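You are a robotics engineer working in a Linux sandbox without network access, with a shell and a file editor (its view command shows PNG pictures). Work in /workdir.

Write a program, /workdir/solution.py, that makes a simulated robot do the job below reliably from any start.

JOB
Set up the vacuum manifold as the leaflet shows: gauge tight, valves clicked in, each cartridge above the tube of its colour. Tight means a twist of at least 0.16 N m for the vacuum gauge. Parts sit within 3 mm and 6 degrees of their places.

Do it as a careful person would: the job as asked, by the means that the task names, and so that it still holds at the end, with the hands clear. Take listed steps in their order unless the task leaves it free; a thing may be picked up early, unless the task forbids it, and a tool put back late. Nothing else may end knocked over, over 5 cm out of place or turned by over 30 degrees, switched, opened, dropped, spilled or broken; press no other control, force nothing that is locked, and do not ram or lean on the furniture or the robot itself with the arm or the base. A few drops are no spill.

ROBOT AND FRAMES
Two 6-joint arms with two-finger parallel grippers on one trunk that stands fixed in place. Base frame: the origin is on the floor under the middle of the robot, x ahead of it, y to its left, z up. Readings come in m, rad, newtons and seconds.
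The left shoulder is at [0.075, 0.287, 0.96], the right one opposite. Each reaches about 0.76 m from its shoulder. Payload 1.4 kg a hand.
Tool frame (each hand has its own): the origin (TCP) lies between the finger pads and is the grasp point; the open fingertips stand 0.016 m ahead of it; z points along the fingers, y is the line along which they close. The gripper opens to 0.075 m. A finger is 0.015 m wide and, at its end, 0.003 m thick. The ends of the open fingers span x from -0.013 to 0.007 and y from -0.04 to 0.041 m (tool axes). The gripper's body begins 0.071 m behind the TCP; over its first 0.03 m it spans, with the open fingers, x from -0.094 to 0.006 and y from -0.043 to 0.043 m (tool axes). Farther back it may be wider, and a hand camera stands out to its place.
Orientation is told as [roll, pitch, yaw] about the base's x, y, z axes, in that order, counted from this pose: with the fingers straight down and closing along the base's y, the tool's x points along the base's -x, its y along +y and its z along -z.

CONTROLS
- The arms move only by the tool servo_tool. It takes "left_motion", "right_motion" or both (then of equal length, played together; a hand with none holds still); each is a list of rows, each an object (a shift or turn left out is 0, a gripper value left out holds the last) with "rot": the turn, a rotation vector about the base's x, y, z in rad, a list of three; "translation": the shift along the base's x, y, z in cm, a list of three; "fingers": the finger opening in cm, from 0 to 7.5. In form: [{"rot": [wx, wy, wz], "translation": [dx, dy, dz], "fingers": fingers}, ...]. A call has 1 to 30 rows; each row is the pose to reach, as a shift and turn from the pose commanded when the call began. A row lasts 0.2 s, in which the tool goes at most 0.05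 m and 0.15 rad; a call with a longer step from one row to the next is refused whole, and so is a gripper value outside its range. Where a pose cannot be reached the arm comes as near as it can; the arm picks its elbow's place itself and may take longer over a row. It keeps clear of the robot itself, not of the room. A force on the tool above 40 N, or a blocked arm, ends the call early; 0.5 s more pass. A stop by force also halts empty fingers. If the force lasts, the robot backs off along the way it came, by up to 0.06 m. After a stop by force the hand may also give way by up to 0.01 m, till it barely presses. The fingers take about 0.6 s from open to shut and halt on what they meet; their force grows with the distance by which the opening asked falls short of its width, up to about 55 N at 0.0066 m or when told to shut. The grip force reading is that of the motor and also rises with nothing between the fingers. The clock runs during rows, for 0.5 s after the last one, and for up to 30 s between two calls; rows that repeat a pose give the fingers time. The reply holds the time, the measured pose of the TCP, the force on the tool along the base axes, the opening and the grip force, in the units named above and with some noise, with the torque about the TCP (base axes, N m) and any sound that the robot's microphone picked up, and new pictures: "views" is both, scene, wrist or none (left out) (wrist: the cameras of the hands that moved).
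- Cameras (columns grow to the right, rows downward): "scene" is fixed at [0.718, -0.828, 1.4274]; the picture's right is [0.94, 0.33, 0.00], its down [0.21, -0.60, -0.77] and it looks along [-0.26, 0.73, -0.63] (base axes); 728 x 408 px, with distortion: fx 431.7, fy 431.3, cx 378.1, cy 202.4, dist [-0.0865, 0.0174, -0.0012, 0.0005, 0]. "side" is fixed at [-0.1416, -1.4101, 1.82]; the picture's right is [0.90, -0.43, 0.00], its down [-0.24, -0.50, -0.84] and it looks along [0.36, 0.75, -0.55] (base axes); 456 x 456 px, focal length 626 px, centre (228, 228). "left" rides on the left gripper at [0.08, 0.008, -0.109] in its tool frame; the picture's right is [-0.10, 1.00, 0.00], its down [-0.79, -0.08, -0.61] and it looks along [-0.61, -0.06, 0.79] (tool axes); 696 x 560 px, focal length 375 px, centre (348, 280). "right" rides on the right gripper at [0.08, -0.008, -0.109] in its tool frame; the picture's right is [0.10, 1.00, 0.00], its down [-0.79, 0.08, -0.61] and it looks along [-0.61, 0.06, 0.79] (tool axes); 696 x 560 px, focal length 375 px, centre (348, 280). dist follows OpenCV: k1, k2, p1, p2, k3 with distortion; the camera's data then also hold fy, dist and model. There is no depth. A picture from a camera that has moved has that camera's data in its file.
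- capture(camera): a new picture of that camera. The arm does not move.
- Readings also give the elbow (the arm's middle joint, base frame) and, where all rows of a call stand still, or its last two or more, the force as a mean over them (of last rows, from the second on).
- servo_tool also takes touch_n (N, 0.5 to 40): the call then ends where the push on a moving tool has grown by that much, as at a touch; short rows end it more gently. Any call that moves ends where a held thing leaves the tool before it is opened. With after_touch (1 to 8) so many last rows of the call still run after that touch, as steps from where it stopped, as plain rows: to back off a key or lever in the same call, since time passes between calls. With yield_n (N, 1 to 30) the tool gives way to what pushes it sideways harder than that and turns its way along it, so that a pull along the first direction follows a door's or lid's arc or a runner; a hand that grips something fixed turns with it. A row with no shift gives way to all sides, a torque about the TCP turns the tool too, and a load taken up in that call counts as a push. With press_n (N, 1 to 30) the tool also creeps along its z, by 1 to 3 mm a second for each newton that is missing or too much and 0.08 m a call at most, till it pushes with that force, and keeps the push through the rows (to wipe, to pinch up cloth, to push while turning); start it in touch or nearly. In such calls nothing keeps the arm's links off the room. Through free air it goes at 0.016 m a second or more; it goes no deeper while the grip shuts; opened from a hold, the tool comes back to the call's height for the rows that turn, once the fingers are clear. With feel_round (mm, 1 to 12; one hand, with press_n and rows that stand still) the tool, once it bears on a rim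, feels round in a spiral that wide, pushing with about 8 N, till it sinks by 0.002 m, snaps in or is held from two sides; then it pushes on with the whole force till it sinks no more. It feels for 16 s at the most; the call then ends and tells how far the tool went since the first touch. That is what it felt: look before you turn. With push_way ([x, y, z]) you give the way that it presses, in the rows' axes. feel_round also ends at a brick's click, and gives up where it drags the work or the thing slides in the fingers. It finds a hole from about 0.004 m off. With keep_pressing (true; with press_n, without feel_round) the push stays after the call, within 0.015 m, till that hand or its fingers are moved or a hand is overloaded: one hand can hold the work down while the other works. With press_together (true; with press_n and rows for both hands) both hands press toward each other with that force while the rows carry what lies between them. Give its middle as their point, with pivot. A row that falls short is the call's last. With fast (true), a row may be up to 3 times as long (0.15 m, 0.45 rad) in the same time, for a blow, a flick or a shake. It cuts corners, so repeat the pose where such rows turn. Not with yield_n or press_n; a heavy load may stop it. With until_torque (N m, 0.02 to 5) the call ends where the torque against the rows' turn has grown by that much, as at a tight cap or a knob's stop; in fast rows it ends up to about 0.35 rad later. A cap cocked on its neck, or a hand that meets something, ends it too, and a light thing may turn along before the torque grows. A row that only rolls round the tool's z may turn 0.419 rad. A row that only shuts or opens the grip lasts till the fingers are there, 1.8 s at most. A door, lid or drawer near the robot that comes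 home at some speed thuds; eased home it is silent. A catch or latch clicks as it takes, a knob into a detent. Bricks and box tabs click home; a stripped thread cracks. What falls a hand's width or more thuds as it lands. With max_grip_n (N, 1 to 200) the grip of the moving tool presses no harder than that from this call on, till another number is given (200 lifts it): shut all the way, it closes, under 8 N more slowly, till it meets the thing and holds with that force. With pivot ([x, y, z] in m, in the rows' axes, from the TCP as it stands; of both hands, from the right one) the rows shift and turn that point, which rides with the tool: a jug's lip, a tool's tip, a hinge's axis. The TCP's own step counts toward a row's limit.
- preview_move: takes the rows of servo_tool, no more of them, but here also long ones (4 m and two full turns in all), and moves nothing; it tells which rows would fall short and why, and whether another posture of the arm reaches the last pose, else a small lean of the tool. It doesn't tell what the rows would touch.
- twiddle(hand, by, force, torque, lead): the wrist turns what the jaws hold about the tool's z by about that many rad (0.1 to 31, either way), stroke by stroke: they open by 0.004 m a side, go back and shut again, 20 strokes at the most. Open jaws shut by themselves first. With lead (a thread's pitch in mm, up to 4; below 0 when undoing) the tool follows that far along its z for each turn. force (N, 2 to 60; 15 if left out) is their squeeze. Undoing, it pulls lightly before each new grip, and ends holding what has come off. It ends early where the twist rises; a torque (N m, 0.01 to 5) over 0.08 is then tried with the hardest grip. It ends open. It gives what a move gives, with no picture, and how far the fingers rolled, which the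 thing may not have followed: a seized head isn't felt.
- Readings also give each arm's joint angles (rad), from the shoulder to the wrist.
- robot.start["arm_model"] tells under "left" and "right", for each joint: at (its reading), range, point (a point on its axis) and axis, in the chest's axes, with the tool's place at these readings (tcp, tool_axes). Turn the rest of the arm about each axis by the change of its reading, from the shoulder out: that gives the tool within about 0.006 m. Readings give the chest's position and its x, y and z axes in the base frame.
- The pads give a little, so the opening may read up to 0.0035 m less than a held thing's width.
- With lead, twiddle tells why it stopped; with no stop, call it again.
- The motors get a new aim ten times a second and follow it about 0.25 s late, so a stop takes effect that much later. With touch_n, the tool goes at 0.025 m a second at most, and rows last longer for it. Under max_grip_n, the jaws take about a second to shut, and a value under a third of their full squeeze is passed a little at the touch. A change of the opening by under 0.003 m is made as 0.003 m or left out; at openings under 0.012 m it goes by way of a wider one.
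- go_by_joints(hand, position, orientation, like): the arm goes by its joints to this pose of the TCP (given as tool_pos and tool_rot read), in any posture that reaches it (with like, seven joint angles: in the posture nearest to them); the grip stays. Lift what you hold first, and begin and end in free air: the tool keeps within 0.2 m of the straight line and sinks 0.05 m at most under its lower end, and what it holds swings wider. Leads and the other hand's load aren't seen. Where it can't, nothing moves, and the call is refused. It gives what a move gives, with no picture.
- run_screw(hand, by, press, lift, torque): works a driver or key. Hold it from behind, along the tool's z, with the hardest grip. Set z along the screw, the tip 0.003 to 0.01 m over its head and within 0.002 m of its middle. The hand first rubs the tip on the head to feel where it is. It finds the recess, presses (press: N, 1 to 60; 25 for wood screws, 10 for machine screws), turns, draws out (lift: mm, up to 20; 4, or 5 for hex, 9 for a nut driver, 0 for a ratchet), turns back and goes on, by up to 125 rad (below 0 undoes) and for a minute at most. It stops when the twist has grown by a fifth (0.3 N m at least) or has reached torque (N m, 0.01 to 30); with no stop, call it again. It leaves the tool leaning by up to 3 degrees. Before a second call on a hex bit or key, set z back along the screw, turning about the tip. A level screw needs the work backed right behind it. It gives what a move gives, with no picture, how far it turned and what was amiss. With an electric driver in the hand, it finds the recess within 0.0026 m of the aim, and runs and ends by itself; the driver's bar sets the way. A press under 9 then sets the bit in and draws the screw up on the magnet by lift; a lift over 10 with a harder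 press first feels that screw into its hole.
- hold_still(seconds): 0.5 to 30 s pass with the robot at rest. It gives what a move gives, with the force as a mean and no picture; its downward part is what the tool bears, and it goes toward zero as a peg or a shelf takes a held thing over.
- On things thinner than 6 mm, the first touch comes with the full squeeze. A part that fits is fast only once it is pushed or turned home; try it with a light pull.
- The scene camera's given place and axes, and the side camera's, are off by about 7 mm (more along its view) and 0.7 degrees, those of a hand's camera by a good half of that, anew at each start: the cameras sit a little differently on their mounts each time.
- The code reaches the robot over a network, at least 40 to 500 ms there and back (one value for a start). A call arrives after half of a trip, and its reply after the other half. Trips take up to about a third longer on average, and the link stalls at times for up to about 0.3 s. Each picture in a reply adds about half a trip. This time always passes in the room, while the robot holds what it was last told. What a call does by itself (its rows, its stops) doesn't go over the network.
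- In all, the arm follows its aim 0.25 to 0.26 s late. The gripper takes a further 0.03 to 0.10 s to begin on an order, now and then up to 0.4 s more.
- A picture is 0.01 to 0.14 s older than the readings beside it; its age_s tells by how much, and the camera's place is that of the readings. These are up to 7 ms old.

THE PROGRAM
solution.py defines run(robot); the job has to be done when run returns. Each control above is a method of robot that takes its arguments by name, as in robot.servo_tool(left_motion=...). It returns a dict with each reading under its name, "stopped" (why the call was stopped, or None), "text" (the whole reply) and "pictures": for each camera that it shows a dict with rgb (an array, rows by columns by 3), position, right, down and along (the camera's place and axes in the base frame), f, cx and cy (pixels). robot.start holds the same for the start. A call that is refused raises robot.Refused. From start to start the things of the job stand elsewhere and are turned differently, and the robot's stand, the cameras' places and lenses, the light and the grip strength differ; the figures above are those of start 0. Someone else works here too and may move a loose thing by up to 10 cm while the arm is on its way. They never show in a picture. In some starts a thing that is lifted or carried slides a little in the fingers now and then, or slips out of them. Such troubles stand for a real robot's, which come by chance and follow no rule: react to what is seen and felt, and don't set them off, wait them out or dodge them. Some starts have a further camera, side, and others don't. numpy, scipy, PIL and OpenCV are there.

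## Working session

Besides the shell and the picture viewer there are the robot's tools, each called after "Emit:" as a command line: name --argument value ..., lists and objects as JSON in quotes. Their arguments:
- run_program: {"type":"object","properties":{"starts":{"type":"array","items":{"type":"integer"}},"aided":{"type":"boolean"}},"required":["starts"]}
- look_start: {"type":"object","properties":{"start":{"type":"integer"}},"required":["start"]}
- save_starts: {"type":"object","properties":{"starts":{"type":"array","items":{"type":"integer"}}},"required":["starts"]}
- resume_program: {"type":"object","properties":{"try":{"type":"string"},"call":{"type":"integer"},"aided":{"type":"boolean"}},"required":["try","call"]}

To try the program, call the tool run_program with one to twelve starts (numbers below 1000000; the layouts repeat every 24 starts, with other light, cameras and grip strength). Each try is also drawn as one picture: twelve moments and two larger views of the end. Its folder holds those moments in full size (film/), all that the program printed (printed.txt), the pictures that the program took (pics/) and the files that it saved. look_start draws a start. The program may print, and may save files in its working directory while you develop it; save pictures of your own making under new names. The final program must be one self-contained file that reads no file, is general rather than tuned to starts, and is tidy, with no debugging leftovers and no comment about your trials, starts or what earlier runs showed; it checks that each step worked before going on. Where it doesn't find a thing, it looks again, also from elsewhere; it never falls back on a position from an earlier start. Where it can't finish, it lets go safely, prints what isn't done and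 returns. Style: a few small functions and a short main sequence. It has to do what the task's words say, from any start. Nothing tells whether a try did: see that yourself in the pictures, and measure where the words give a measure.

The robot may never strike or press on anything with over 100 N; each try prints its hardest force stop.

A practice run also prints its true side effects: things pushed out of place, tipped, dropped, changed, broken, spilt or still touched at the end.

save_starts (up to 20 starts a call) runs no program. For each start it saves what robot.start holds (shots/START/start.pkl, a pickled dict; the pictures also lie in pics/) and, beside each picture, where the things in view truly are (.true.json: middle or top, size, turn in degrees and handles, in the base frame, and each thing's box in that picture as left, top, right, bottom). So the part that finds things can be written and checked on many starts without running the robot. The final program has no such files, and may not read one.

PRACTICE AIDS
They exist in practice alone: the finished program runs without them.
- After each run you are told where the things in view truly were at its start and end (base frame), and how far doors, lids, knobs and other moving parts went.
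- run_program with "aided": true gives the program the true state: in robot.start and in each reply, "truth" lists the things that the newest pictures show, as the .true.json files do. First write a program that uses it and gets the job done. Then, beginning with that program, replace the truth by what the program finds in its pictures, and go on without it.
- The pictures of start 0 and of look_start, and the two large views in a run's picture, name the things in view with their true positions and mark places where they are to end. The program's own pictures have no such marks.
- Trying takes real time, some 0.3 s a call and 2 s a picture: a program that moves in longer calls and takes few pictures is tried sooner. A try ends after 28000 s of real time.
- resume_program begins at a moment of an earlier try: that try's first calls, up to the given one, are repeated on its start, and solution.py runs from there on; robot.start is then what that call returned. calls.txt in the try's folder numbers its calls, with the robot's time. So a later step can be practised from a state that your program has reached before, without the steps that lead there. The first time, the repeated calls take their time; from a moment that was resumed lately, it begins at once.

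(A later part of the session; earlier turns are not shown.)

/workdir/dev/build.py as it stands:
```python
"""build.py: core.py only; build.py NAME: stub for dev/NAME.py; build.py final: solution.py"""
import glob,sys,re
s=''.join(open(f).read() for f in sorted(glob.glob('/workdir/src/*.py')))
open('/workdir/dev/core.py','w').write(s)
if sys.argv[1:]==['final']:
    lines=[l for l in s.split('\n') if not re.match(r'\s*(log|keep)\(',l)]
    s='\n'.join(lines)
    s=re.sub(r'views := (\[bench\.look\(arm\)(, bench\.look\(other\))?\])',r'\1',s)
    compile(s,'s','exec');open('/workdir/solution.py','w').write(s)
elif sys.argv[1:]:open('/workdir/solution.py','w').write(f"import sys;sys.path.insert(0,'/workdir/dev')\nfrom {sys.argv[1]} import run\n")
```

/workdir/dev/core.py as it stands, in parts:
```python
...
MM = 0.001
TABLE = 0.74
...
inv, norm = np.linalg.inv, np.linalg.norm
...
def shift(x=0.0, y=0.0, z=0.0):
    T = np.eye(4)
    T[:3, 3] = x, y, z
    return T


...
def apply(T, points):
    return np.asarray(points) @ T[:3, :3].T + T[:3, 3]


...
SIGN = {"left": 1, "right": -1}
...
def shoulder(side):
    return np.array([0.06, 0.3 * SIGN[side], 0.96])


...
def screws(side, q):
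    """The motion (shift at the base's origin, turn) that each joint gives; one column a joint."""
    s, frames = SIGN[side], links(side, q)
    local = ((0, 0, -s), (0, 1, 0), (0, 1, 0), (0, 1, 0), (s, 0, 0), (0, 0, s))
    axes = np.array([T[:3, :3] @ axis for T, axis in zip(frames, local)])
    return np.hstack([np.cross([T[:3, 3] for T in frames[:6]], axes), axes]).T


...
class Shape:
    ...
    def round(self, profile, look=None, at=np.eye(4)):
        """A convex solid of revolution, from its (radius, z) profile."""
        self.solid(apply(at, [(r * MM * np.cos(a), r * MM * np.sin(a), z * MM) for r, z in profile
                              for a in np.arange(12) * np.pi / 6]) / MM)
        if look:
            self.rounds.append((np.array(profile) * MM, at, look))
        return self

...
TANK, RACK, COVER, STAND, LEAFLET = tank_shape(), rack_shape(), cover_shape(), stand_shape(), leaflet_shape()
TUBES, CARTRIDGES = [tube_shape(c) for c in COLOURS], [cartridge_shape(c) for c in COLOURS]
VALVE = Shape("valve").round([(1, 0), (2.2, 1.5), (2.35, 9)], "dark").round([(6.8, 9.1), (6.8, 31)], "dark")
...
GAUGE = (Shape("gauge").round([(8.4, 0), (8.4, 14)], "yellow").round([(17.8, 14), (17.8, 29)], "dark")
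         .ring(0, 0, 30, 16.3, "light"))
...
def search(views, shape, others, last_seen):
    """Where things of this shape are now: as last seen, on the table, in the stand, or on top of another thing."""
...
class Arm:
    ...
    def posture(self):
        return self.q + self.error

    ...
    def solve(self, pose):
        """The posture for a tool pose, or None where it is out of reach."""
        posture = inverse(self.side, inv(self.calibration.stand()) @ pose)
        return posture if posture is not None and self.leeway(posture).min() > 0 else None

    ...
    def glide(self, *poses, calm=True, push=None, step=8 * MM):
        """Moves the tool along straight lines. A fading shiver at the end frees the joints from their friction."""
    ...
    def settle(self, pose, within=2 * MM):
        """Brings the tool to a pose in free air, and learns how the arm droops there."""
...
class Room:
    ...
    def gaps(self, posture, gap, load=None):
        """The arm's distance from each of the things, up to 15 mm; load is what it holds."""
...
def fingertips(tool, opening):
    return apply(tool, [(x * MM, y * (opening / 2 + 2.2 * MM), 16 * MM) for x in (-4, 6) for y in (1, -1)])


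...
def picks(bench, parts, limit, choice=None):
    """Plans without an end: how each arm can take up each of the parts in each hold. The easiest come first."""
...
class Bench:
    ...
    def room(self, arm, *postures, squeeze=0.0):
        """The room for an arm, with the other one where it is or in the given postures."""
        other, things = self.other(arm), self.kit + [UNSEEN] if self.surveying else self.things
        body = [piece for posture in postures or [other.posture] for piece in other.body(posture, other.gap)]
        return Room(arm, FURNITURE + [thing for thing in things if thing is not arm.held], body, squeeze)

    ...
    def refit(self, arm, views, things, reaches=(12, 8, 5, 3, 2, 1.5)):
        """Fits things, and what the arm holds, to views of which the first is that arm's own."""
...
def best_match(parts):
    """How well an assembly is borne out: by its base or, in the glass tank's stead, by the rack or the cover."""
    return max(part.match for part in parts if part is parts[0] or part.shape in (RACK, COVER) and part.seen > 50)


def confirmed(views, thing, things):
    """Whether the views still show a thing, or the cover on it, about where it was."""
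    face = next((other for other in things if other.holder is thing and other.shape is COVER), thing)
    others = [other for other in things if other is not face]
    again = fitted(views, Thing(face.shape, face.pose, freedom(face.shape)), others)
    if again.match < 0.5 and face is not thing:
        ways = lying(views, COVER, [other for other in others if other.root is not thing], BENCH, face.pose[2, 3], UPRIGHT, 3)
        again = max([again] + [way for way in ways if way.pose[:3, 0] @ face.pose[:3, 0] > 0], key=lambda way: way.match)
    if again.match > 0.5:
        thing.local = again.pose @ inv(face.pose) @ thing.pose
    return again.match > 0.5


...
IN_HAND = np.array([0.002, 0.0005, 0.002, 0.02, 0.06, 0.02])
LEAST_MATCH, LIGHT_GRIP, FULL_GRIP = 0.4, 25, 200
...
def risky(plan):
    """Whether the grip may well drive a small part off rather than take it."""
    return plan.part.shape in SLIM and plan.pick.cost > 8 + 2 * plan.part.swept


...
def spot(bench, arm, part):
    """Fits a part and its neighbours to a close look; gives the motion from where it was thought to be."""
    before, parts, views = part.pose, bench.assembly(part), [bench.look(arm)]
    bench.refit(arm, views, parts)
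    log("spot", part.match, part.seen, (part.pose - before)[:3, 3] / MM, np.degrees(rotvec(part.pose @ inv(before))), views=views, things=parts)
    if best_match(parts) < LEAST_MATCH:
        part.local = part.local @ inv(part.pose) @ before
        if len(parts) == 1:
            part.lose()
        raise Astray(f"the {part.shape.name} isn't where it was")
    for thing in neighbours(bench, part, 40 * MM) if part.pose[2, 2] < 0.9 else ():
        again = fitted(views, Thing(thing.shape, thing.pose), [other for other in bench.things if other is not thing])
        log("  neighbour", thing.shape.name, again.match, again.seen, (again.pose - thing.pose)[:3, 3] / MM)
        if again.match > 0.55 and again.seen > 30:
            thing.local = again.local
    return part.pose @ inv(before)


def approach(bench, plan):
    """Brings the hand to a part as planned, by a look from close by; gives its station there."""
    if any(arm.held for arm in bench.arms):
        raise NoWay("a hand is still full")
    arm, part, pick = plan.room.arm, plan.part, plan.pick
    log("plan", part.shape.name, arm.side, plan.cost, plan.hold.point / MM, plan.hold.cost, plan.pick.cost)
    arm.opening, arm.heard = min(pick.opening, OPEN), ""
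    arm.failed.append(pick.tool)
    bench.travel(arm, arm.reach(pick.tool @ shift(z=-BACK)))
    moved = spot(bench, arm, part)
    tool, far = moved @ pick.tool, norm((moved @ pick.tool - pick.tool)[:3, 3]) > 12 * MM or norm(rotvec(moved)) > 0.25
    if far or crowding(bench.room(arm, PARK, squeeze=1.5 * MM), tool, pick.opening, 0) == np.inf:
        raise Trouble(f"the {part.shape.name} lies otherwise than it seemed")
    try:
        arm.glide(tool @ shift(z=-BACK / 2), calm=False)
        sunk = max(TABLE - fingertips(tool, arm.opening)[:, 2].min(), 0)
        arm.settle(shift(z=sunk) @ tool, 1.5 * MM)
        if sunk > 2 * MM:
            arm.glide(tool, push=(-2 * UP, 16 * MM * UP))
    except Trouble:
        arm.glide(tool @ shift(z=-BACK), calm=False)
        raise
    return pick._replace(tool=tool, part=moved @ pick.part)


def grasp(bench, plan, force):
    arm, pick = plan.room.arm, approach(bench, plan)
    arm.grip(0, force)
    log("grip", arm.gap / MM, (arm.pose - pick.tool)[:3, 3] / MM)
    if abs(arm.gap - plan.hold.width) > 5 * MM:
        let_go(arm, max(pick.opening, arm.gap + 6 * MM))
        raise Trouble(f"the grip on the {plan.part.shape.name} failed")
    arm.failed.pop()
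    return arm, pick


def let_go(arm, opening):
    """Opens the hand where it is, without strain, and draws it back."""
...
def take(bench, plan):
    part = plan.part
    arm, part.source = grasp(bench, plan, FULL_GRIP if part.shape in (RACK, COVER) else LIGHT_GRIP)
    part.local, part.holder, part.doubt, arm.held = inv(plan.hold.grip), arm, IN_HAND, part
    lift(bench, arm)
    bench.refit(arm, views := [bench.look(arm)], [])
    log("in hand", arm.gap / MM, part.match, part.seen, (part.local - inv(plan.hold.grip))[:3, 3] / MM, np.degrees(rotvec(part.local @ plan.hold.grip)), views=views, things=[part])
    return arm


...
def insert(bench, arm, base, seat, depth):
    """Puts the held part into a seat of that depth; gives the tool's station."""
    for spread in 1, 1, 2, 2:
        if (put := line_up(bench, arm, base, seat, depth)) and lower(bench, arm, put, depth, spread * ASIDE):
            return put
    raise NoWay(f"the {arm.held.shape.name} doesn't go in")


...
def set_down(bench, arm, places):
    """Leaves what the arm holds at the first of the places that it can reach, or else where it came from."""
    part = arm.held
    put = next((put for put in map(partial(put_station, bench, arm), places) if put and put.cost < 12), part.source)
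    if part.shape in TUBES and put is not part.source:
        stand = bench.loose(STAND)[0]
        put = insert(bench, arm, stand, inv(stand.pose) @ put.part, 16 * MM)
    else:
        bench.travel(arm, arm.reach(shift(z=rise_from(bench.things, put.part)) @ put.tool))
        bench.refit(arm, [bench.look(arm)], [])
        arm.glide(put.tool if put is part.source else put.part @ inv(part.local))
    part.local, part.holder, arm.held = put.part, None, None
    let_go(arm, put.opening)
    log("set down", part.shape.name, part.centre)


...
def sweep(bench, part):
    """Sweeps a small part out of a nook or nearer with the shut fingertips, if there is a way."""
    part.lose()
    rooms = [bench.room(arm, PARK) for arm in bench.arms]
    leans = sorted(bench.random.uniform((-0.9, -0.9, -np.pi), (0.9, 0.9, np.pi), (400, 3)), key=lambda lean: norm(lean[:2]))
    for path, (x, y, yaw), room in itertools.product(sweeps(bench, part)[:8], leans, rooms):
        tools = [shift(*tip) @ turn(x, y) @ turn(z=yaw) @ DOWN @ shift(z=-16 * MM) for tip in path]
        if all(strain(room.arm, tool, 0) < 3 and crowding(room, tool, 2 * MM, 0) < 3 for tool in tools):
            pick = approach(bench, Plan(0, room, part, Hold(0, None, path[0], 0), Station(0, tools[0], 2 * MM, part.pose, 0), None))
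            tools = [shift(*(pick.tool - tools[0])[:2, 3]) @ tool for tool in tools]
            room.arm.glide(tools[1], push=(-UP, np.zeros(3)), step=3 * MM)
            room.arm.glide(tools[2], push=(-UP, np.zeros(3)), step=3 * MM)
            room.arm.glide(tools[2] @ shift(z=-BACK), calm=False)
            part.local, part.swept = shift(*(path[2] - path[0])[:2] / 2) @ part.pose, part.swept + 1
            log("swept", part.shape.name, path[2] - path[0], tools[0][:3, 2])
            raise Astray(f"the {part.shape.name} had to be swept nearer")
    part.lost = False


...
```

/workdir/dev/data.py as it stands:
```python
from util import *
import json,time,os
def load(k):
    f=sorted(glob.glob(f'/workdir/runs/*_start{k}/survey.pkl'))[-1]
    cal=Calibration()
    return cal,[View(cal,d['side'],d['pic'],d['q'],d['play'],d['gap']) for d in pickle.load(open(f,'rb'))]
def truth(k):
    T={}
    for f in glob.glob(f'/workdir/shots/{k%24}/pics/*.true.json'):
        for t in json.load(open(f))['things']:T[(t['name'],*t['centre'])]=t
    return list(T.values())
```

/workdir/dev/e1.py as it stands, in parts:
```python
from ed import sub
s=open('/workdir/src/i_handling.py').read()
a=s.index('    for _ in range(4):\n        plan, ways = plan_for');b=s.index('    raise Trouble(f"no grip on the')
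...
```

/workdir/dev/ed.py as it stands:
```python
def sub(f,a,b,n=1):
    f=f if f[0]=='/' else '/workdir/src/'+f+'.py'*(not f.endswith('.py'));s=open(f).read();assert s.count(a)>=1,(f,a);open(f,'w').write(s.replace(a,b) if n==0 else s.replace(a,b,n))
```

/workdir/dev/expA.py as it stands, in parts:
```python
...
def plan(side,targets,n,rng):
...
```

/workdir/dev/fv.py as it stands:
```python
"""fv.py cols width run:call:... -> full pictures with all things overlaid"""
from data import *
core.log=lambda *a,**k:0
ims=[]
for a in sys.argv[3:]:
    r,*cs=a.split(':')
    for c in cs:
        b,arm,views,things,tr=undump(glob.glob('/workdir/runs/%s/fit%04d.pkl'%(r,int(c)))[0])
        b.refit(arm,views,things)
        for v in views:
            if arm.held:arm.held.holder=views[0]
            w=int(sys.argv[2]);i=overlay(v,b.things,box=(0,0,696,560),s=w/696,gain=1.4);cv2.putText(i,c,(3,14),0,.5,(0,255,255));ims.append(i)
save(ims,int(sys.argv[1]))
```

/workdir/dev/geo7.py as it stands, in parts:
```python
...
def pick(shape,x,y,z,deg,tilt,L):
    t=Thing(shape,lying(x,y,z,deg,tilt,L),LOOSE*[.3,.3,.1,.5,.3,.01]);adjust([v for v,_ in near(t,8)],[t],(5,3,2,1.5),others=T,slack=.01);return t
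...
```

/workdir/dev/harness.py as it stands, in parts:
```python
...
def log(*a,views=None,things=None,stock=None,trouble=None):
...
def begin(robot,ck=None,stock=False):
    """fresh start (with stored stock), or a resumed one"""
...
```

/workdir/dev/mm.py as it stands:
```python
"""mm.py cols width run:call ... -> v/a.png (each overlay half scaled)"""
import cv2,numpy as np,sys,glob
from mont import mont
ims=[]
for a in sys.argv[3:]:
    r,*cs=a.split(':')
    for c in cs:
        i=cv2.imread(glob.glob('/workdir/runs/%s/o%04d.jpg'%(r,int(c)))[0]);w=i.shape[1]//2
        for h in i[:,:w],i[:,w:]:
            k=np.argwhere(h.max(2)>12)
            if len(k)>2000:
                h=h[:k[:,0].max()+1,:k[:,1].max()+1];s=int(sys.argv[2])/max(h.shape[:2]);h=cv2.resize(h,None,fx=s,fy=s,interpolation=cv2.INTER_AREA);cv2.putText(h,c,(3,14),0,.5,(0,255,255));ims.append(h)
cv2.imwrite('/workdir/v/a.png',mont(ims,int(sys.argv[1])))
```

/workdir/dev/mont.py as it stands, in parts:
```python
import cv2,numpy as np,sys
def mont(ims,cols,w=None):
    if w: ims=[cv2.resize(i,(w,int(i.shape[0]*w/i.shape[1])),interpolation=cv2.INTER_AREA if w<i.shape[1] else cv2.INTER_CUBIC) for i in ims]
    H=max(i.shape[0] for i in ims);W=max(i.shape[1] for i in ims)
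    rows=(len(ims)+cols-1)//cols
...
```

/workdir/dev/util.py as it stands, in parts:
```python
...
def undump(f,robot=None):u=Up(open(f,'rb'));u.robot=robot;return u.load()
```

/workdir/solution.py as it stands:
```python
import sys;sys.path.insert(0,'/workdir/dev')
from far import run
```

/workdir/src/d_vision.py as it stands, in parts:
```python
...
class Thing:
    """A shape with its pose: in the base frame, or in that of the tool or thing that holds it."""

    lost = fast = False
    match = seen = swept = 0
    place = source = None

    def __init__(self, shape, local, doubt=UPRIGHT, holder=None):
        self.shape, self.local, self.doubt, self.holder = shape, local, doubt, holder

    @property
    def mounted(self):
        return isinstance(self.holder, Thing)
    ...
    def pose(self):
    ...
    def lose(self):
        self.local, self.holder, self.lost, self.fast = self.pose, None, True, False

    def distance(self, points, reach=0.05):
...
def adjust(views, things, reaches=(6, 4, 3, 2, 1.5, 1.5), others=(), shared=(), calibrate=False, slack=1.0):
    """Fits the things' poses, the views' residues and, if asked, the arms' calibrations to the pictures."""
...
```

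```bash
cd /workdir; cat > /tmp/e.py <<'E'
import sys;sys.path.insert(0,'/workdir/dev')
from ed import sub
sub('d_vision','''    match = seen = swept = 0''','''    match = seen = losses = 0''')
sub('d_vision','''        self.local, self.holder, self.lost, self.fast = self.pose, None, True, False
''','''        self.local, self.holder, self.lost, self.fast, self.losses = self.pose, None, True, False, self.losses + 1
''')
sub('i_handling','''plan.pick.cost > 8 + 2 * plan.part.swept''','''plan.pick.cost > 7 + 2 * plan.part.losses''')
sub('i_handling','''            part.local, part.swept = shift(*(path[2] - path[0])[:2] / 2) @ part.pose, part.swept + 1
''','''            part.local = shift(*(path[2] - path[0])[:2] / 2) @ part.pose
''')
sub('i_handling','''    if best_match(parts) < LEAST_MATCH:
        part.local = part.local @ inv(part.pose) @ before
        if len(parts) == 1:
            part.lose()
''','''    alone = part.shape is not TANK and not part.mounted
    if best_match(parts) < max(LEAST_MATCH, alone * (0.65 - 0.1 * part.losses)):
        part.local = part.local @ inv(part.pose) @ before
        if len(parts) == 1:
            part.lose()
''')
sub('i_handling','''        if sunk > 2 * MM:
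''','''        if sunk:
''')
sub('i_handling','''    if abs(arm.gap - plan.hold.width) > 5 * MM:''','''    if not 0.65 * plan.hold.width < arm.gap < plan.hold.width + 5 * MM:''')
sub('i_handling','''    part.local, part.holder, part.doubt, arm.held = inv(plan.hold.grip), arm, IN_HAND, part
''','''    past_stem = (plan.hold.width - arm.gap) / 2 * (part.shape is VALVE)
    part.local, part.holder, part.doubt, arm.held = inv(plan.hold.grip) @ shift(z=-past_stem), arm, IN_HAND, part
''')
sub('i_handling','''        arm.glide(put.tool if put is part.source else put.part @ inv(part.local))
''','''        level, sunk = put.part @ inv(part.local), TABLE - apply(put.tool @ part.local, part.shape.skin)[:, 2].min()
        arm.glide(shift(z=max(sunk, 0)) @ put.tool if put is part.source or arm.solve(level) is None else level)
''')
sub('h_bench','''    if again.match < 0.5 and face is not thing:''','''    if again.match < 0.65 and face is not thing:''')
sub('h_bench','''    if again.match > 0.5:
        thing.local = again.pose @ inv(face.pose) @ thing.pose
    return again.match > 0.5
''','''    if there := again.match > (0.5 if thing.shape is TANK else 0.65):
        thing.local = again.pose @ inv(face.pose) @ thing.pose
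    return there
''')
E
python3 /tmp/e.py && python3 dev/build.py job; for k in 10 9 20 13 1 2; do echo == $k; grep -E "TROUBLE|STOP" runs/040_start$k/log.txt | cut -c1-220; done
```

```text
== 10
[52 142s 467s 64s] TROUBLE Astray the rack isn't where it was @ spot<approach<grasp<take<fetch<mount<assemble<persist
[674 1772s 2940s 186s] TROUBLE Trouble something holds the right arm back @ settle<approach<grasp<take<fetch<mount<assemble<persist
[693 1830s 3055s 194s] TROUBLE Trouble something holds the right arm back @ settle<lower<insert<mount<assemble<persist
[702 1854s 3108s 200s] TROUBLE Trouble something holds the right arm back @ settle<lower<insert<mount<assemble<persist
[712 1880s 3156s 205s] TROUBLE Trouble something holds the right arm back @ settle<lower<insert<mount<assemble<persist
[851 2261s 3870s 251s] TROUBLE Trouble the tank lies otherwise than it seemed @ approach<push_end<push_back<assemble<persist
== 9
[482 1178s 2033s 165s] TROUBLE Trouble the valve lies otherwise than it seemed @ approach<grasp<take<fetch<mount<assemble<persist
[581 1420s 2401s 195s] STOP stopped in row 5 (right hand): the force on the tool passed its limit at 40 N (the readings are from after the stop); the commanded pose is now the measured one
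[583 1423s 2403s 195s] TROUBLE Astray the right arm was stopped: stopped in row 5 (right hand): the force on the tool passed its limit at 40 N (the readings are from after the stop); the commanded pose is now the measure
== 20
[620 1599s 2762s 148s] TROUBLE NoWay the valve doesn't go in @ insert<mount<assemble<persist
== 13
[316 817s 1474s 107s] STOP stopped in row 1 (left hand): the held thing left the tool; the commanded pose is now the measured one
[317 818s 1475s 107s] TROUBLE Astray the left arm was stopped: stopped in row 1 (left hand): the held thing left the tool; the commanded pose is now the measured one @ play_rows<glide<twists<screw<mount<assemble<persist
== 1
[230 560s 1088s 95s] STOP stopped in row 5 (left hand): the held thing left the tool; the commanded pose is now the measured one
[231 561s 1091s 95s] TROUBLE Astray the cover has slipped out of the hand @ play_rows<follow<swing<<genexpr><travel<line_up<insert<mount<assemble<persist
[614 1542s 2518s 193s] STOP stopped in row 18 (right hand): the held thing left the tool; the commanded pose is now the measured one
[615 1543s 2519s 193s] TROUBLE Astray the valve has slipped out of the hand @ play_rows<follow<swing<<genexpr><travel<line_up<insert<mount<assemble<persist
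== 2
[59 162s 474s 62s] STOP stopped in row 5 (left hand): the held thing left the tool; the commanded pose is now the measured one
[60 163s 475s 62s] TROUBLE Astray the rack has slipped out of the hand @ play_rows<follow<swing<<genexpr><travel<line_up<insert<mount<assemble<persist
[256 681s 1159s 98s] TROUBLE Trouble the purple tube lies otherwise than it seemed @ approach<grasp<take<fetch<mount<assemble<persist
```

```bash
cd /workdir; cut -c1-200 runs/040_start10/log.txt | awk -F'[][ ]' '$2>=660 && $2<=735'; echo; cut -c1-200 runs/040_start9/log.txt | awk -F'[][ ]' '$2>=574 && $2<=584'; echo;  cut -c1-200 runs/040_start13/log.txt | awk -F'[][ ]' '$2>=290 && $2<=400' | grep -v settle
```

```text
[660 1741s 2899s 185s]   lowered 3 False [1.2 0.4 0.6] [0.233 -0.172 0.037]
[660 1741s 2899s 185s]   press 8
[666 1750s 2918s 185s] seated yellow cartridge True 0.65 265 [-0.142 -0.112 -0.356] [-0.61 0.023 -0]
[666 1750s 2918s 185s] CHECKPOINT mount green cartridge
[666 1750s 2920s 186s] plan green cartridge right 4.1 [0 0 26] 0.86 3.07
[668 1757s 2928s 186s] spot 0.89 164 [3.5 0.4 -0] [0 0 -0.138]
[670 1763s 2932s 186s]   settle [3.3 -1.5 6.1]
[671 1766s 2935s 186s]   settle [3.4 -1.5 6.1]
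[672 1769s 2938s 186s]   settle [3.2 -1.4 5.7]
[674 1772s 2940s 186s] TROUBLE Trouble something holds the right arm back @ settle<approach<grasp<take<fetch<mount<assemble<persist
[674 1772s 2940s 186s] CHECKPOINT mount green cartridge
[674 1772s 2941s 186s] plan green cartridge right 4.71 [0 0 26] 0.62 2.88
[676 1779s 2949s 187s] spot 0.78 119 [-0.9 1 -0] [-0.002 -0 -0.32]
[678 1785s 2953s 187s]   settle [1.2 1.6 3.4]
[679 1788s 2956s 187s]   settle [1.7 0.3 3.1]
[680 1791s 2959s 187s]   settle [2.1 -1.1 2.8]
[681 1793s 2963s 187s] grip 14.2 [0.28 -0.232 0.009]
[683 1796s 2970s 187s] in hand 14.2 0.47 120 [10.6 -0.2 -2.8] [0.5 11 0.6]
[689 1817s 3021s 194s] line up 0.41 (0.68 0.56) [1.3 1 -1.2] [0.955 -0.164 -0.438] vs plan [0.6 -0.1 1]
[690 1823s 3034s 194s]   settle [-0.4 0.9 8.1]
[691 1826s 3044s 194s]   settle [0.4 0.8 7.9]
[692 1829s 3053s 194s]   settle [0.8 0.4 7.1]
[693 1830s 3055s 194s] TROUBLE Trouble something holds the right arm back @ settle<lower<insert<mount<assemble<persist
[694 1831s 3058s 194s] CHECKPOINT mount green cartridge
[698 1841s 3081s 200s] line up 0.46 (0.69 0.63) [1.5 0 -0.6] [-0.027 -0.084 0.211] vs plan [0.511 -0.198 -0.121]
[699 1847s 3092s 200s]   settle [-0.4 1.2 8.3]
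[700 1850s 3099s 200s]   settle [0 1.3 8.3]
[701 1853s 3106s 200s]   settle [0.4 1.5 8]
[702 1854s 3108s 200s] TROUBLE Trouble something holds the right arm back @ settle<lower<insert<mount<assemble<persist
[703 1855s 3110s 200s] CHECKPOINT mount green cartridge
[708 1867s 3133s 205s] line up 0.42 (0.67 0.91) [1 -0.1 -1.1] [-0.127 0.343 0.148] vs plan [0.1 0.9 1.2]
[709 1873s 3142s 205s]   settle [0.6 0.5 7.3]
[710 1876s 3149s 205s]   settle [-0.2 1.6 7.1]
[711 1879s 3155s 205s]   settle [0.5 1.3 6.6]
[712 1880s 3156s 205s] TROUBLE Trouble something holds the right arm back @ settle<lower<insert<mount<assemble<persist
[713 1882s 3158s 205s] CHECKPOINT mount green cartridge
[717 1890s 3177s 209s] line up 0.39 (0.68 0.89) [2.4 -0.1 7.3] [-0 -2.5 0.1] vs plan [1 0.4 -6.8]
[718 1895s 3184s 209s]   settle [-0.4 0.8 4.7]
[719 1899s 3191s 209s]   settle [0.1 1.1 4]
[720 1902s 3199s 209s]   settle [-0.3 1.1 3.3]
[722 1904s 3209s 212s] line up 0.44 (0.7 1) [2.3 -1.7 -11.4] [-1 -5.3 0.1] vs plan [0.3 -0.1 7.6]
[723 1910s 3219s 212s]   settle [-0.7 -1 -9.5]
[724 1913s 3223s 212s]   settle [0.4 -1.1 -2.1]
[725 1916s 3227s 212s]   settle [0 -0.8 -2.6]
[727 1918s 3236s 214s] line up 0.55 (0.64 1) [1 -1.5 -2.1] [-0.849 -0.325 0.664] vs plan [0.4 -1.4 7.4]
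[731 1928s 3256s 218s] line up 0.5 (0.66 1) [1.2 -0.1 -1.8] [0.02 0.008 0.265] vs plan [0.092 0.136 0.027]
[732 1934s 3263s 218s]   settle [0.5 -0.6 1.3]
[733 1937s 3267s 218s]   settle [0.7 -0.6 -1.1]
[734 1940s 3270s 218s]   settle [-1.3 0.5 0]
[735 1943s 3275s 218s]   lowered 7.8 False [-0.5 0.8 9.8] [0.303 -0.289 0.056]

[577 1412s 2391s 194s] seated valve True 1 74 [-0.197 0.092 0.217] [-0.03 0.289 -0]
[577 1412s 2391s 194s] CHECKPOINT mount red cartridge
[577 1412s 2393s 195s] plan red cartridge right 6.46 [0 0 26] 0.62 2.87
[579 1417s 2398s 195s] spot 0.69 128 [3.3 1.8 -0.1] [-0 0 1]
[579 1417s 2398s 195s]   neighbour yellow cartridge 0.68 119 [-0.6 -2.2 0]
[581 1420s 2401s 195s] STOP stopped in row 5 (right hand): the force on the tool passed its limit at 40 N (the readings are from after the stop); the commanded pose is now the measured one
[583 1423s 2403s 195s] TROUBLE Astray the right arm was stopped: stopped in row 5 (right hand): the force on the tool passed its limit at 40 N (the readings are from after the stop); the commanded pos

[291 748s 1360s 107s] twist 1.05 [0 0.02] [0.07 0.02] 35 [-1.7 -3.8 -0.2]
[296 762s 1384s 107s] twist 1.4 [0 0.02] [0.1 0.05] 34.5 [-1.7 -4.3 0.6]
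[301 776s 1407s 107s] twist 1.75 [0 0.02] [0.03 0.06] 35 [-1.4 -3.6 1.7]
[306 790s 1431s 107s] twist 2.1 [0 0.02] [0.11 0.06] 34.5 [-2.1 -4.6 -0.4]
[311 805s 1456s 107s] twist 2.45 [0 0.02] [0.05 0.23] 34.7 [-1 -3.5 0.3]
[316 817s 1474s 107s] STOP stopped in row 1 (left hand): the held thing left the tool; the commanded pose is now the measured one
[317 818s 1475s 107s] TROUBLE Astray the left arm was stopped: stopped in row 1 (left hand): the held thing left the tool; the commanded pose is now the measured one @ play_rows<glide<twists<screw<mou
[363 913s 1586s 112s] stock 21 missing ()
[363 913s 1591s 114s] CHECKPOINT mount gauge
[363 913s 1592s 114s] plan gauge right 0.27 [0 0 22] 0.18 0.082
[365 923s 1599s 114s] spot 0.83 146 [0.185 0.648 0.001] [-0.001 0.001 -0.001]
[369 932s 1607s 114s] grip 34.3 [-0.3 -0.105 -0.548]
[369 932s 1607s 114s] stroke 23 12
[379 961s 1641s 114s] twist 0 [0.05 0.02] [0.31 0.41] 34.7 [2.9 -0.9 1.3]
[386 971s 1653s 115s] seated gauge True 0.81 150 [-0.388 0.139 -0.56] [-0.049 -0.157 -0]
[386 971s 1653s 115s] CHECKPOINT mount valve
[386 971s 1659s 121s] plan valve right 1.84 [0 0 21] 1.15 0.2
[388 981s 1669s 121s] spot 1 60 [-0.719 0.85 0.007] [-0 0 -0.057]
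[392 991s 1677s 121s] grip 13.3 [-0.229 -0.329 0.31]
[394 993s 1682s 121s] in hand 13.3 1 75 [-0.317 -0.072 -0.245] [0.047 -0.37 -0.394]
[399 1009s 1710s 123s] line up 0.97 (0.72) [0.3 -3.9 1] [-0.155 0.02 0.123] vs plan [-2.7 0.9 -0.4]
```

```bash
cd /workdir; cut -c1-170 runs/040_start20/log.txt | awk -F'[][ ]' '$2>=440 && $2<=660' | grep -v settle | awk 'NR<45 || /line up|TROUBLE|plan|in hand|seated/'
```

```text
[440 1123s 1930s 141s]   lowered 3 True [1.9 2.1 3.7] [0.441 -0.649 0.233]
[445 1136s 1947s 141s]   lowered 6.8 False [0.6 0.9 8.2] [-0.053 0.071 -0.074]
[446 1139s 1953s 141s]   lowered 6.8 True [-0.8 2.8 3.8] [0.376 0.773 0.298]
[447 1142s 1960s 141s]   lowered 3 False [0.7 1.3 3.3] [-0.054 -0.456 0.002]
[448 1145s 1968s 141s]   lowered 3 True [1.3 2.1 3.3] [0.168 -0.421 -0.113]
[452 1155s 1985s 141s]   lowered 6.8 False [0 2 9.1] [0.086 -0.286 0.04]
[453 1158s 1993s 141s]   lowered 6.8 True [0.1 1.2 4.2] [0.629 0.264 0.031]
[454 1161s 1999s 141s]   lowered 3 False [0.6 1.9 3.7] [0.234 -0.699 -0.238]
[455 1164s 2004s 141s]   lowered 3 True [0.9 2.3 3.6] [0.378 -0.792 -0.148]
[460 1177s 2023s 141s]   lowered 6.8 False [-0.8 0.5 9.4] [0.339 -0.217 -0.002]
[461 1180s 2028s 141s]   lowered 6.8 True [-0.4 2.3 3.8] [0.869 0.367 0.089]
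[462 1183s 2034s 141s]   lowered 3 False [0.7 1.2 4.1] [0.471 -0.608 -0.159]
[463 1186s 2039s 141s]   lowered 3 True [0.8 1.3 3.7] [0.524 -0.477 -0.163]
[466 1193s 2049s 141s]   lowered 6.8 False [-0.7 -0 9.1] [0.63 -0.228 0.1]
[467 1196s 2054s 141s]   lowered 6.8 True [-0.1 1.3 4.4] [0.803 0.526 0.276]
[468 1199s 2060s 141s]   lowered 3 False [0.4 1.9 4] [0.828 -0.308 0.132]
[469 1202s 2065s 141s]   lowered 3 True [0.8 1.6 3.6] [0.605 -0.419 0.124]
[473 1212s 2078s 141s]   lowered 6.8 False [3.4 -2.4 11] [0.056 -0.342 -0.471]
[474 1215s 2083s 141s]   lowered 6.8 True [2 0.2 11.3] [0.286 -0.523 0.002]
[479 1225s 2102s 143s] line up 0.94 (0.6) [0.464 0.824 0.215] [0.3 0.07 -0.066] vs plan [-0.423 -0.393 -0.051]
[482 1235s 2114s 143s]   lowered 6.8 False [1.5 1.7 8.7] [0.445 -0.449 -0.046]
[483 1238s 2120s 143s]   lowered 6.8 True [1.5 1.8 5.3] [0.919 0.366 0.03]
[484 1241s 2129s 143s]   lowered 3 False [2.7 1 4.3] [0.806 -0.84 -0.311]
[485 1244s 2136s 143s]   lowered 3 True [3.6 0.2 3.9] [0.661 -0.612 -0.346]
[489 1254s 2151s 143s]   lowered 6.8 False [1.1 0.9 7.1] [0.167 0.062 0.232]
[490 1257s 2157s 143s]   lowered 6.8 True [1.5 1.9 4.5] [0.817 0.488 0.111]
[491 1261s 2165s 143s]   lowered 3 False [2.3 1.4 4.1] [0.28 -0.649 0.11]
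[492 1263s 2172s 143s]   lowered 3 True [2.6 2.1 3.6] [0.442 -0.658 -0.085]
[495 1270s 2185s 143s]   lowered 6.8 False [0.3 1.4 7.9] [0.404 -0.298 0.117]
[496 1273s 2191s 143s]   lowered 6.8 True [1.8 1.7 3.9] [0.621 0.348 -0.05]
[497 1277s 2198s 143s]   lowered 3 False [2.1 2.3 4.2] [0.317 -0.628 -0.169]
[498 1280s 2204s 143s]   lowered 3 True [2.3 2.6 3.6] [0.481 -0.91 -0.099]
[503 1293s 2228s 143s]   lowered 6.8 False [1.3 1.1 10] [0.354 -0.559 -0.308]
[504 1296s 2234s 143s]   lowered 6.8 True [1.8 1.7 6.3] [0.672 -0.024 -0.198]
[505 1299s 2243s 143s]   lowered 3 False [2 2.1 4.3] [0.36 -0.933 -0.281]
[506 1302s 2250s 143s]   lowered 3 True [1.9 2.9 3.8] [0.488 -0.903 -0.062]
[511 1315s 2269s 143s]   lowered 6.8 False [-0.1 2.1 11.5] [0.506 -0.512 -0.116]
[512 1318s 2274s 143s]   lowered 6.8 True [0.8 2.5 9.5] [0.94 -0.417 -0.112]
[517 1330s 2296s 143s]   lowered 6.8 False [1.4 0.1 10.8] [0.451 -0.507 -0.064]
[518 1333s 2302s 143s]   lowered 6.8 True [1.2 1.5 5.6] [1.2 -0 0.1]
[519 1337s 2308s 143s]   lowered 3 False [2.3 0.9 4.5] [0.923 -0.708 -0.295]
[520 1340s 2315s 143s]   lowered 3 True [2.2 1.5 3.5] [0.933 -0.739 -0.18]
[523 1346s 2324s 143s]   lowered 6.8 False [1.9 -0.7 9.4] [0.491 -0.399 0.061]
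[524 1349s 2331s 143s]   lowered 6.8 True [2.2 1 6.1] [1.1 0.2 0.1]
[531 1366s 2363s 145s] line up 0.95 (0.6) [-0.742 -0.494 0.201] [-0.036 -0.437 0.082] vs plan [-0.163 -0.076 0.044]
[580 1495s 2576s 147s] line up 0.96 (0.61) [0 -0.5 -1] [-0.262 -0.208 -0.07] vs plan [0.492 0.043 0.101]
[620 1599s 2762s 148s] TROUBLE NoWay the valve doesn't go in @ insert<mount<assemble<persist
[627 1613s 2788s 149s] plan valve right 2.31 [0 0 21] 1.15 0.17
[635 1628s 2808s 150s] in hand 13.2 1 64 [1.5 0.1 -1.1] [-0.072 0.604 -0.368]
[639 1639s 2829s 151s] line up 0.94 (0.75) [0.5 -1.2 -0.6] [-0.543 -0.087 -0.034] vs plan [-0.605 0.576 -0.092]
[651 1666s 2877s 152s] seated valve False 0.97 65 [0.353 0.085 0.937] [-0.487 0.183 -0]
[651 1666s 2879s 154s] plan valve right 0.26 [0 0 24] 0.082 0.18
```

```bash
cd /workdir/dev; OMP_NUM_THREADS=1 python3 mm.py 3 460 040_start10:683:689:731; cd ..; python3 - <<'E'
import glob,re,collections
D=collections.defaultdict(list)
for f in glob.glob('runs/040*/log.txt')+glob.glob('runs/036*/log.txt'):
    cur=None;last=None
    for l in open(f):
        if m:=re.search(r'CHECKPOINT mount (\w+ )?(\w+)',l):cur=m[2]
        if m:=re.search(r'lowered ([\d.]+) (\w+) \[(\S+) (\S+) (\S+)\]',l):
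            if float(m[1]) in(3,6.3) and m[2]=='True':D[cur].append(float(m[5]))
for k,v in D.items():print(k,len(v),sorted(collections.Counter(round(x*2)/2 for x in v).items()))
E
```

```text
rack 15 [(-2.0, 1), (-1.5, 1), (-1.0, 3), (-0.5, 2), (0.5, 4), (1.0, 2), (1.5, 1), (2.0, 1)]
gauge 32 [(2.0, 1), (2.5, 1), (3.0, 4), (3.5, 3), (4.0, 3), (4.5, 9), (5.0, 4), (5.5, 4), (8.0, 2), (9.5, 1)]
valve 94 [(0.0, 4), (0.5, 12), (1.0, 21), (1.5, 15), (2.0, 8), (2.5, 7), (3.0, 1), (3.5, 10), (4.0, 5), (6.0, 8), (6.5, 3)]
tube 44 [(-2.0, 1), (0.0, 2), (0.5, 10), (1.0, 13), (1.5, 8), (2.0, 7), (2.5, 3)]
cover 15 [(0.0, 1), (0.5, 3), (1.0, 5), (1.5, 4), (2.0, 2)]
cartridge 10 [(-0.5, 2), (0.0, 3), (0.5, 4), (2.5, 1)]
```

View /workdir/v/a.png

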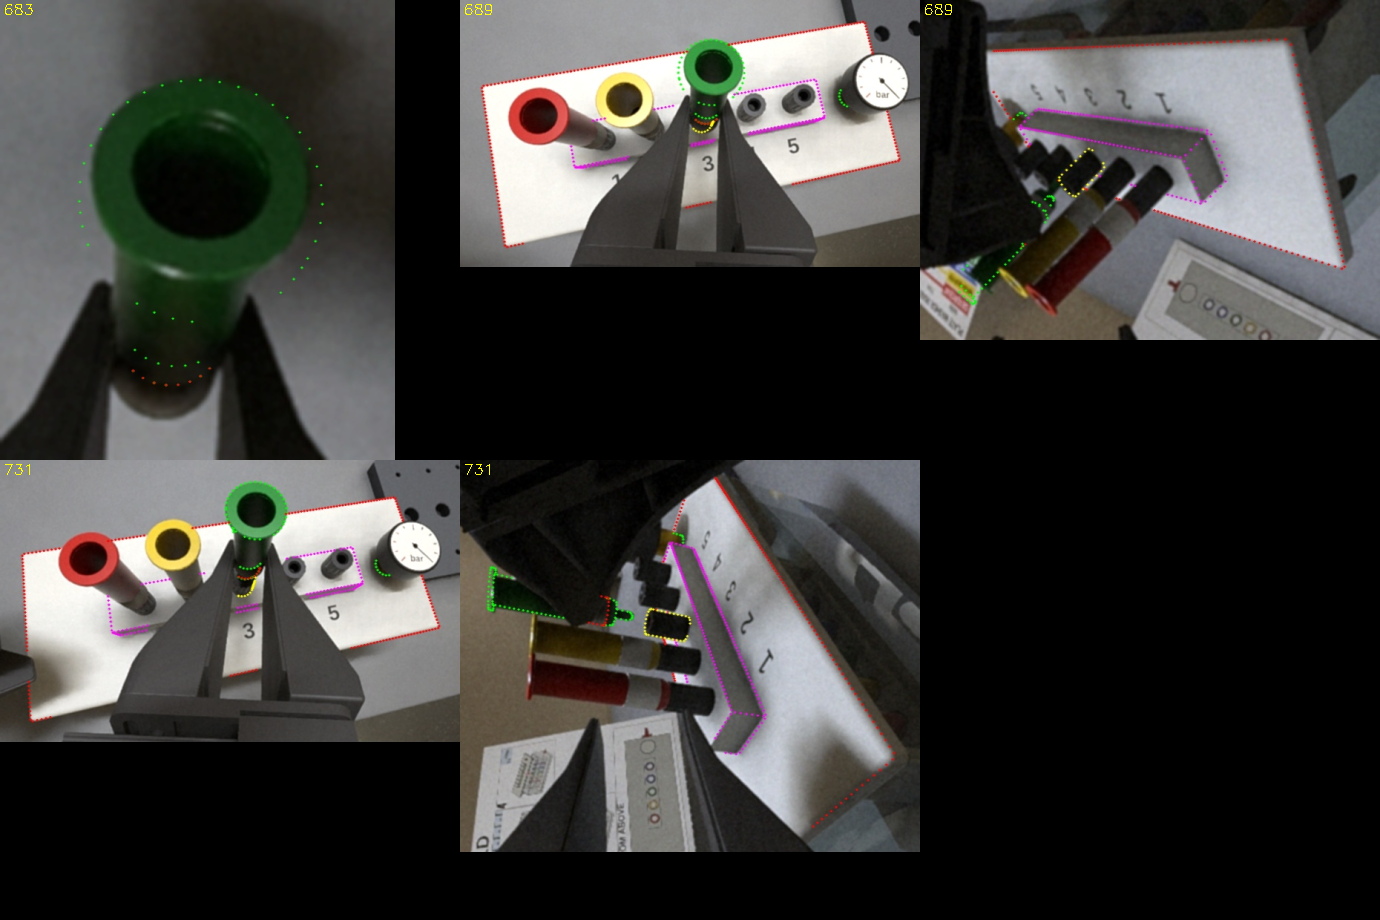

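```bash
cd /workdir/dev; OMP_NUM_THREADS=1 python3 fv.py 2 696 040_start9:579; cat > t.py <<'E'
from data import *
core.log=lambda *a,**k:0
b,arm,views,things,tr=undump('/workdir/runs/040_start9/fit0579.pkl')
b.refit(arm,views,things)
print(arm.pose.round(3),arm.posture.round(2),arm.reply['text'])
T=arm.pose@shift(z=BACK);q=arm.solve(T);print(q.round(2))
r=b.room(arm);print([(t.shape.name,round(g/MM,1)) for t,g in zip(r.things,r.gaps(q,arm.gap)) if g<.015])
S=screws(arm.side,q);J=np.vstack([S[:3]+np.cross(S[3:].T,T[:3,3]).T,S[3:]]);print(np.linalg.inv(J.T)[:3].round(1))
E
OMP_NUM_THREADS=1 python3 t.py; cd ..; grep -h "passed its limit" runs/0[34]*/log.txt | grep TROUBLE | sed 's/stopped in//; s/the force on.*one @//' | cut -c1-200; grep -c "STOP.*passed its limit" runs/04[01]*/log.txt | grep -v ":0"
```

```text
[[-0.536 -0.841  0.072  0.281]
 [-0.657  0.469  0.591 -0.217]
 [-0.53   0.27  -0.804  0.796]
 [ 0.     0.     0.     1.   ]] [ 0.06  0.18  2.48  0.37  0.94 -0.88] t: 1417.8
left_tool_pos: [0.4642, 0.049, 0.9402]
left_tool_rot: [-0.274, 1.019, 0.907]
left_ft_force: [-0.4, -0.4, 0.1]
left_mean force: [-0.47, 0.18, 0.32]
left_wrist_torque: [0.03, -0.03, -0.01]
left_finger_gap: 0.0271
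left_grasp_force: 0.0
left_joint angles: [0.206, 1.021, 0.0, 0.946, 1.408, 0.545, 1.134]
left_elbow: [0.3, 0.2501, 1.0981]
right_tool_pos: [0.2974, -0.2148, 0.8002]
right_tool_rot: [0.31, -0.59, 0.881]
right_ft_force: [0.4, 0.2, 1.0]
right_mean force: [0.76, 0.29, -0.12]
right_wrist_torque: [-0.03, -0.01, -0.01]
right_finger_gap: 0.0337
right_grasp_force: 0.1
right_joint angles: [0.054, 0.178, 0.0, 2.491, 0.305, 0.932, -0.867]
right_elbow: [0.127, -0.296, 1.22]
right joints allow a turn about the tool's z of: [3.142, -1.222]
chest position: [0.0001, 0.0, 0.96]
chest axes: [[1.0, 0.0, 0.0], [0.0, 1.0, 0.0], [0.0, 0.0, 1.0]]
[ 0.16  0.32  2.52  0.11  0.96 -0.75]
[('', np.float64(2.3)), ('red cartridge', np.float64(6.4))]
[[-0.7  2.6 -4.3  2.2 -0.1 -0.8]
 [ 4.   0.1  0.2 -3.   0.8  4.8]
 [ 0.  -4.3 -0.7  4.9 -0.   0. ]]
[662 1679s 2819s 240s] TROUBLE Astray the right arm was stopped:  row 9 (right hand):  play_rows<follow<travel<approach<grasp<take<fetch<mount<assemble<persist
[831 2189s 3423s 329s] TROUBLE Astray the left arm was stopped:  row 8 (left hand):  play_rows<glide<slide<push_end<push_back<assemble<persist
[889 2330s 3577s 341s] TROUBLE Astray the left arm was stopped:  row 5 (left hand):  play_rows<glide<slide<push_end<push_back<assemble<persist
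[870 2421s 3609s 304s] TROUBLE Astray the left arm was stopped:  row 7 (left hand):  play_rows<glide<slide<push_end<push_back<assemble<persist
[830 2181s 2355s 14s] TROUBLE Astray the left arm was stopped:  row 5 (left hand):  play_rows<glide<slide<push_end<push_back<assemble<persist
[583 1423s 2403s 195s] TROUBLE Astray the right arm was stopped:  row 5 (right hand):  play_rows<glide<settle<approach<grasp<take<fetch<mount<assemble<persist
runs/040_start9/log.txt:1
```

View /workdir/v/a.png

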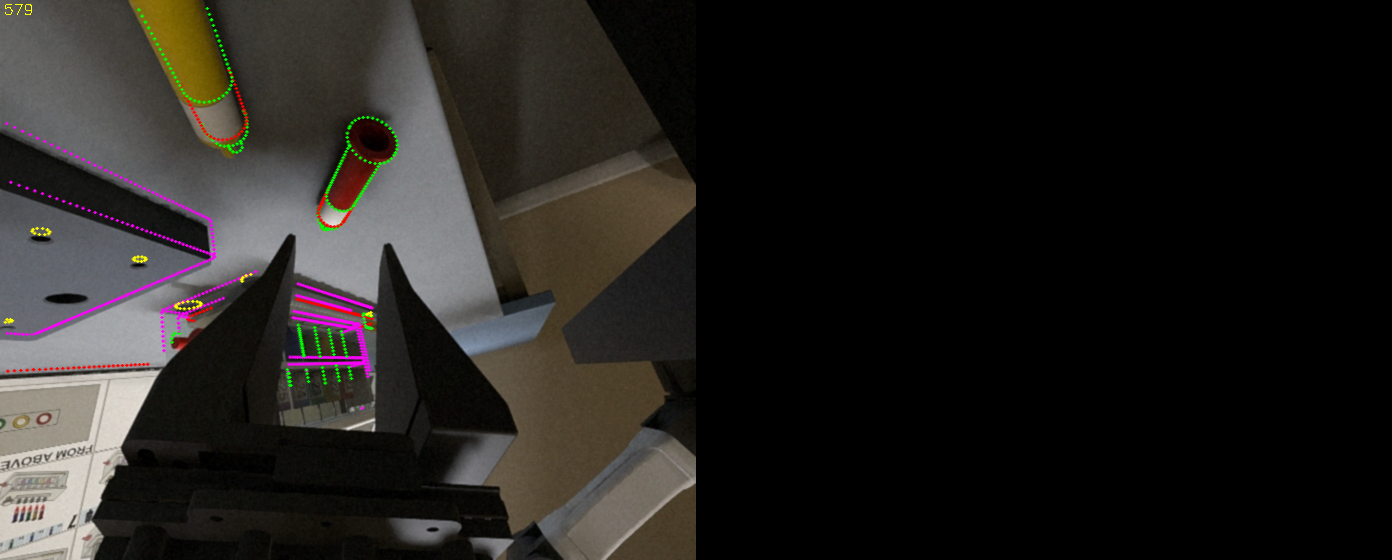

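```bash
cd /workdir; grep -E "lowered 3 True \[\S+ \S+ (5\.[5-9]|6)" runs/040*/log.txt runs/036*/log.txt | cut -c1-120; grep -E "lowered 6.3 True \[\S+ \S+ ([89])" runs/040*/log.txt runs/036*/log.txt | cut -c1-120
```

```text
runs/036_start12/log.txt:[604 1548s 2295s 211s]   lowered 3 True [1.4 3 6] [0.8 -1.2 0.2]
runs/036_start12/log.txt:[610 1565s 2321s 211s]   lowered 3 True [3.6 1.3 6] [0.8 -1.1 0.1]
runs/036_start12/log.txt:[618 1588s 2355s 211s]   lowered 3 True [1 6 6.4] [0.9 -1.2 0.4]
runs/036_start12/log.txt:[636 1637s 2428s 211s]   lowered 3 True [1.4 0.4 6.5] [0.8 -1.2 0.2]
runs/036_start12/log.txt:[683 1753s 2600s 220s]   lowered 3 True [2.1 4.6 6.2] [1 -1.1 0.1]
runs/036_start12/log.txt:[691 1776s 2638s 220s]   lowered 3 True [5.8 1.8 6.1] [1.1 -1 -0.2]
runs/036_start12/log.txt:[698 1796s 2672s 220s]   lowered 3 True [5 3.2 6] [1.1 -1 -0.2]
runs/036_start12/log.txt:[706 1819s 2708s 220s]   lowered 3 True [2.9 4 5.9] [1.1 -1.1 0]
runs/036_start12/log.txt:[713 1838s 2742s 220s]   lowered 3 True [0.7 3.8 6] [1.2 -1 0.1]
runs/036_start12/log.txt:[720 1858s 2775s 220s]   lowered 3 True [2.9 1.4 6.2] [1.3 -0.9 -0.3]
runs/036_start7/log.txt:[500 1386s 2077s 188s]   lowered 3 True [2.1 3 6.5] [1 -1 0]
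runs/040_start15/log.txt:[259 631s 1194s 95s]   lowered 6.3 True [0.1 -2 8.1] [-0.344 -0.257 -0.195]
runs/040_start15/log.txt:[265 647s 1218s 95s]   lowered 6.3 True [1.6 -1.7 8.1] [-0.241 -0.233 -0.219]
runs/040_start8/log.txt:[283 684s 1253s 109s]   lowered 6.3 True [1 -0.1 9.6] [-0.129 -0.361 -0.278]
```

```bash
cd /workdir; cat > /tmp/e.py <<'E'
import sys;sys.path.insert(0,'/workdir/dev')
from ed import sub
sub('i_handling','PROUD = {GAUGE: 4.3 * MM}','PROUD = {GAUGE: 4.3 * MM, VALVE: 2.5 * MM}')
sub('i_handling','''        sunk = max(TABLE - fingertips(tool, arm.opening)[:, 2].min(), 0)
        arm.settle(shift(z=sunk) @ tool, 1.5 * MM)
        if sunk:
''','''        sunk = TABLE - fingertips(tool, arm.opening)[:, 2].min()
        arm.settle(shift(z=(sunk + MM) * (sunk > 0)) @ tool, 1.5 * MM)
        if sunk > 0:
''')
sub('h_bench','''        if part := arm.held:
            part.holder, things = views[0], things + [part]
''','''        if part := arm.held:
            part.holder, things, before = views[0], things + [part], part.local
''')
sub('h_bench','''            adjust(views, things, reaches[2:], self.things, slack=3)
''','''            adjust(views, things, reaches[2:], self.things, slack=3)
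            if part.match < 0.55 and len(views) == 1:
                part.local = before
''')
E
python3 /tmp/e.py && python3 dev/build.py near; cat > dev/near.py <<'E'
from harness import *
def run(robot):
    b=begin(robot,stock=True)
    def far(t):return min(norm((t.centre-shoulder(s))[:2]) for s in SIGN)
    for v in sorted((t for t in b.kit if t.shape in (VALVE,*CARTRIDGES) and not t.lost and t.pose[2,2]<.9),key=far)[:3]:
        for k in range(3):
            try:
                P=picks(b,[v],12)
                if not P:break
                arm,pick=grasp(b,P[k*len(P)//4],25);let_go(arm,pick.opening)
            except Trouble as t:
                log('TROUBLE',t,trouble=t)
                if v.lost:break
E
grep -h "in hand" runs/040*/log.txt | awk '$8<0.55' | cut -c1-140 | head -30
```

```text
[844 2116s 3405s 243s] in hand 13.9 0.49 145 [1.7 0.1 -6.3] [-0.1 -4.1 -0]
[134 351s 746s 86s] in hand 14.2 0.39 126 [0 1 0.3] [-0.786 -0.339 -0.615]
[604 1590s 2641s 174s] in hand 13.9 0.54 155 [3.8 -0.3 0.4] [0.209 0.775 -0.02]
[683 1796s 2970s 187s] in hand 14.2 0.47 120 [10.6 -0.2 -2.8] [0.5 11 0.6]
[753 1985s 3339s 220s] in hand 13.9 0.51 147 [-2.6 0.1 -9.1] [-0.2 -5.9 -0.5]
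[57 142s 477s 65s] in hand 9.2 0.53 734 [8.4 0.3 7.5] [-0.1 5.2 0.4]
[634 1616s 2634s 207s] in hand 14 0.45 124 [2.1 0.4 1.1] [-0.214 0.534 0.408]
[689 1761s 2892s 228s] in hand 14 0.44 192 [-3.5 -2.5 5.6] [-2.3 1.5 -4.3]
[623 1526s 2639s 175s] in hand 13 0.46 89 [-0.6 -0.5 1] [0.2 1 -0]
[581 1444s 2428s 161s] in hand 14 0.48 154 [0.2 0.3 2] [-0.2 1.3 -1]
[666 1814s 2966s 231s] in hand 13 0.38 263 [0.099 0.167 0.293] [-0.8 -1.3 -0.3]
[741 2009s 3276s 248s] in hand 13.9 0.49 144 [-3.1 -0.2 -6.2] [0.2 -4.9 0.5]
[816 2213s 3653s 266s] in hand 13.9 0.54 146 [-3.6 -0.1 -7.4] [0.1 -8.6 0.1]
[895 2284s 3468s 229s] in hand 13.9 0.42 183 [-2.4 0.1 0.3] [0.695 -0.954 0.705]
[730 1761s 2949s 202s] in hand 13.9 0.39 149 [0.426 0.728 0.616] [-0.5 2.4 -0.8]
[85 217s 589s 75s] in hand 13.9 0.51 225 [0.666 -0.115 -0.247] [-0.239 0.767 -0.543]
[702 1708s 2819s 231s] in hand 13.9 0.46 228 [0.1 0.2 2.2] [0.6 -1.3 0.6]
[715 1735s 2866s 237s] in hand 13.9 0.4 224 [-0.182 0.085 -0.123] [0.534 0.094 0.488]
[781 1896s 3138s 253s] in hand 14.1 0.52 149 [-6 0.1 -6.5] [-0.1 -9.3 -0.2]
```

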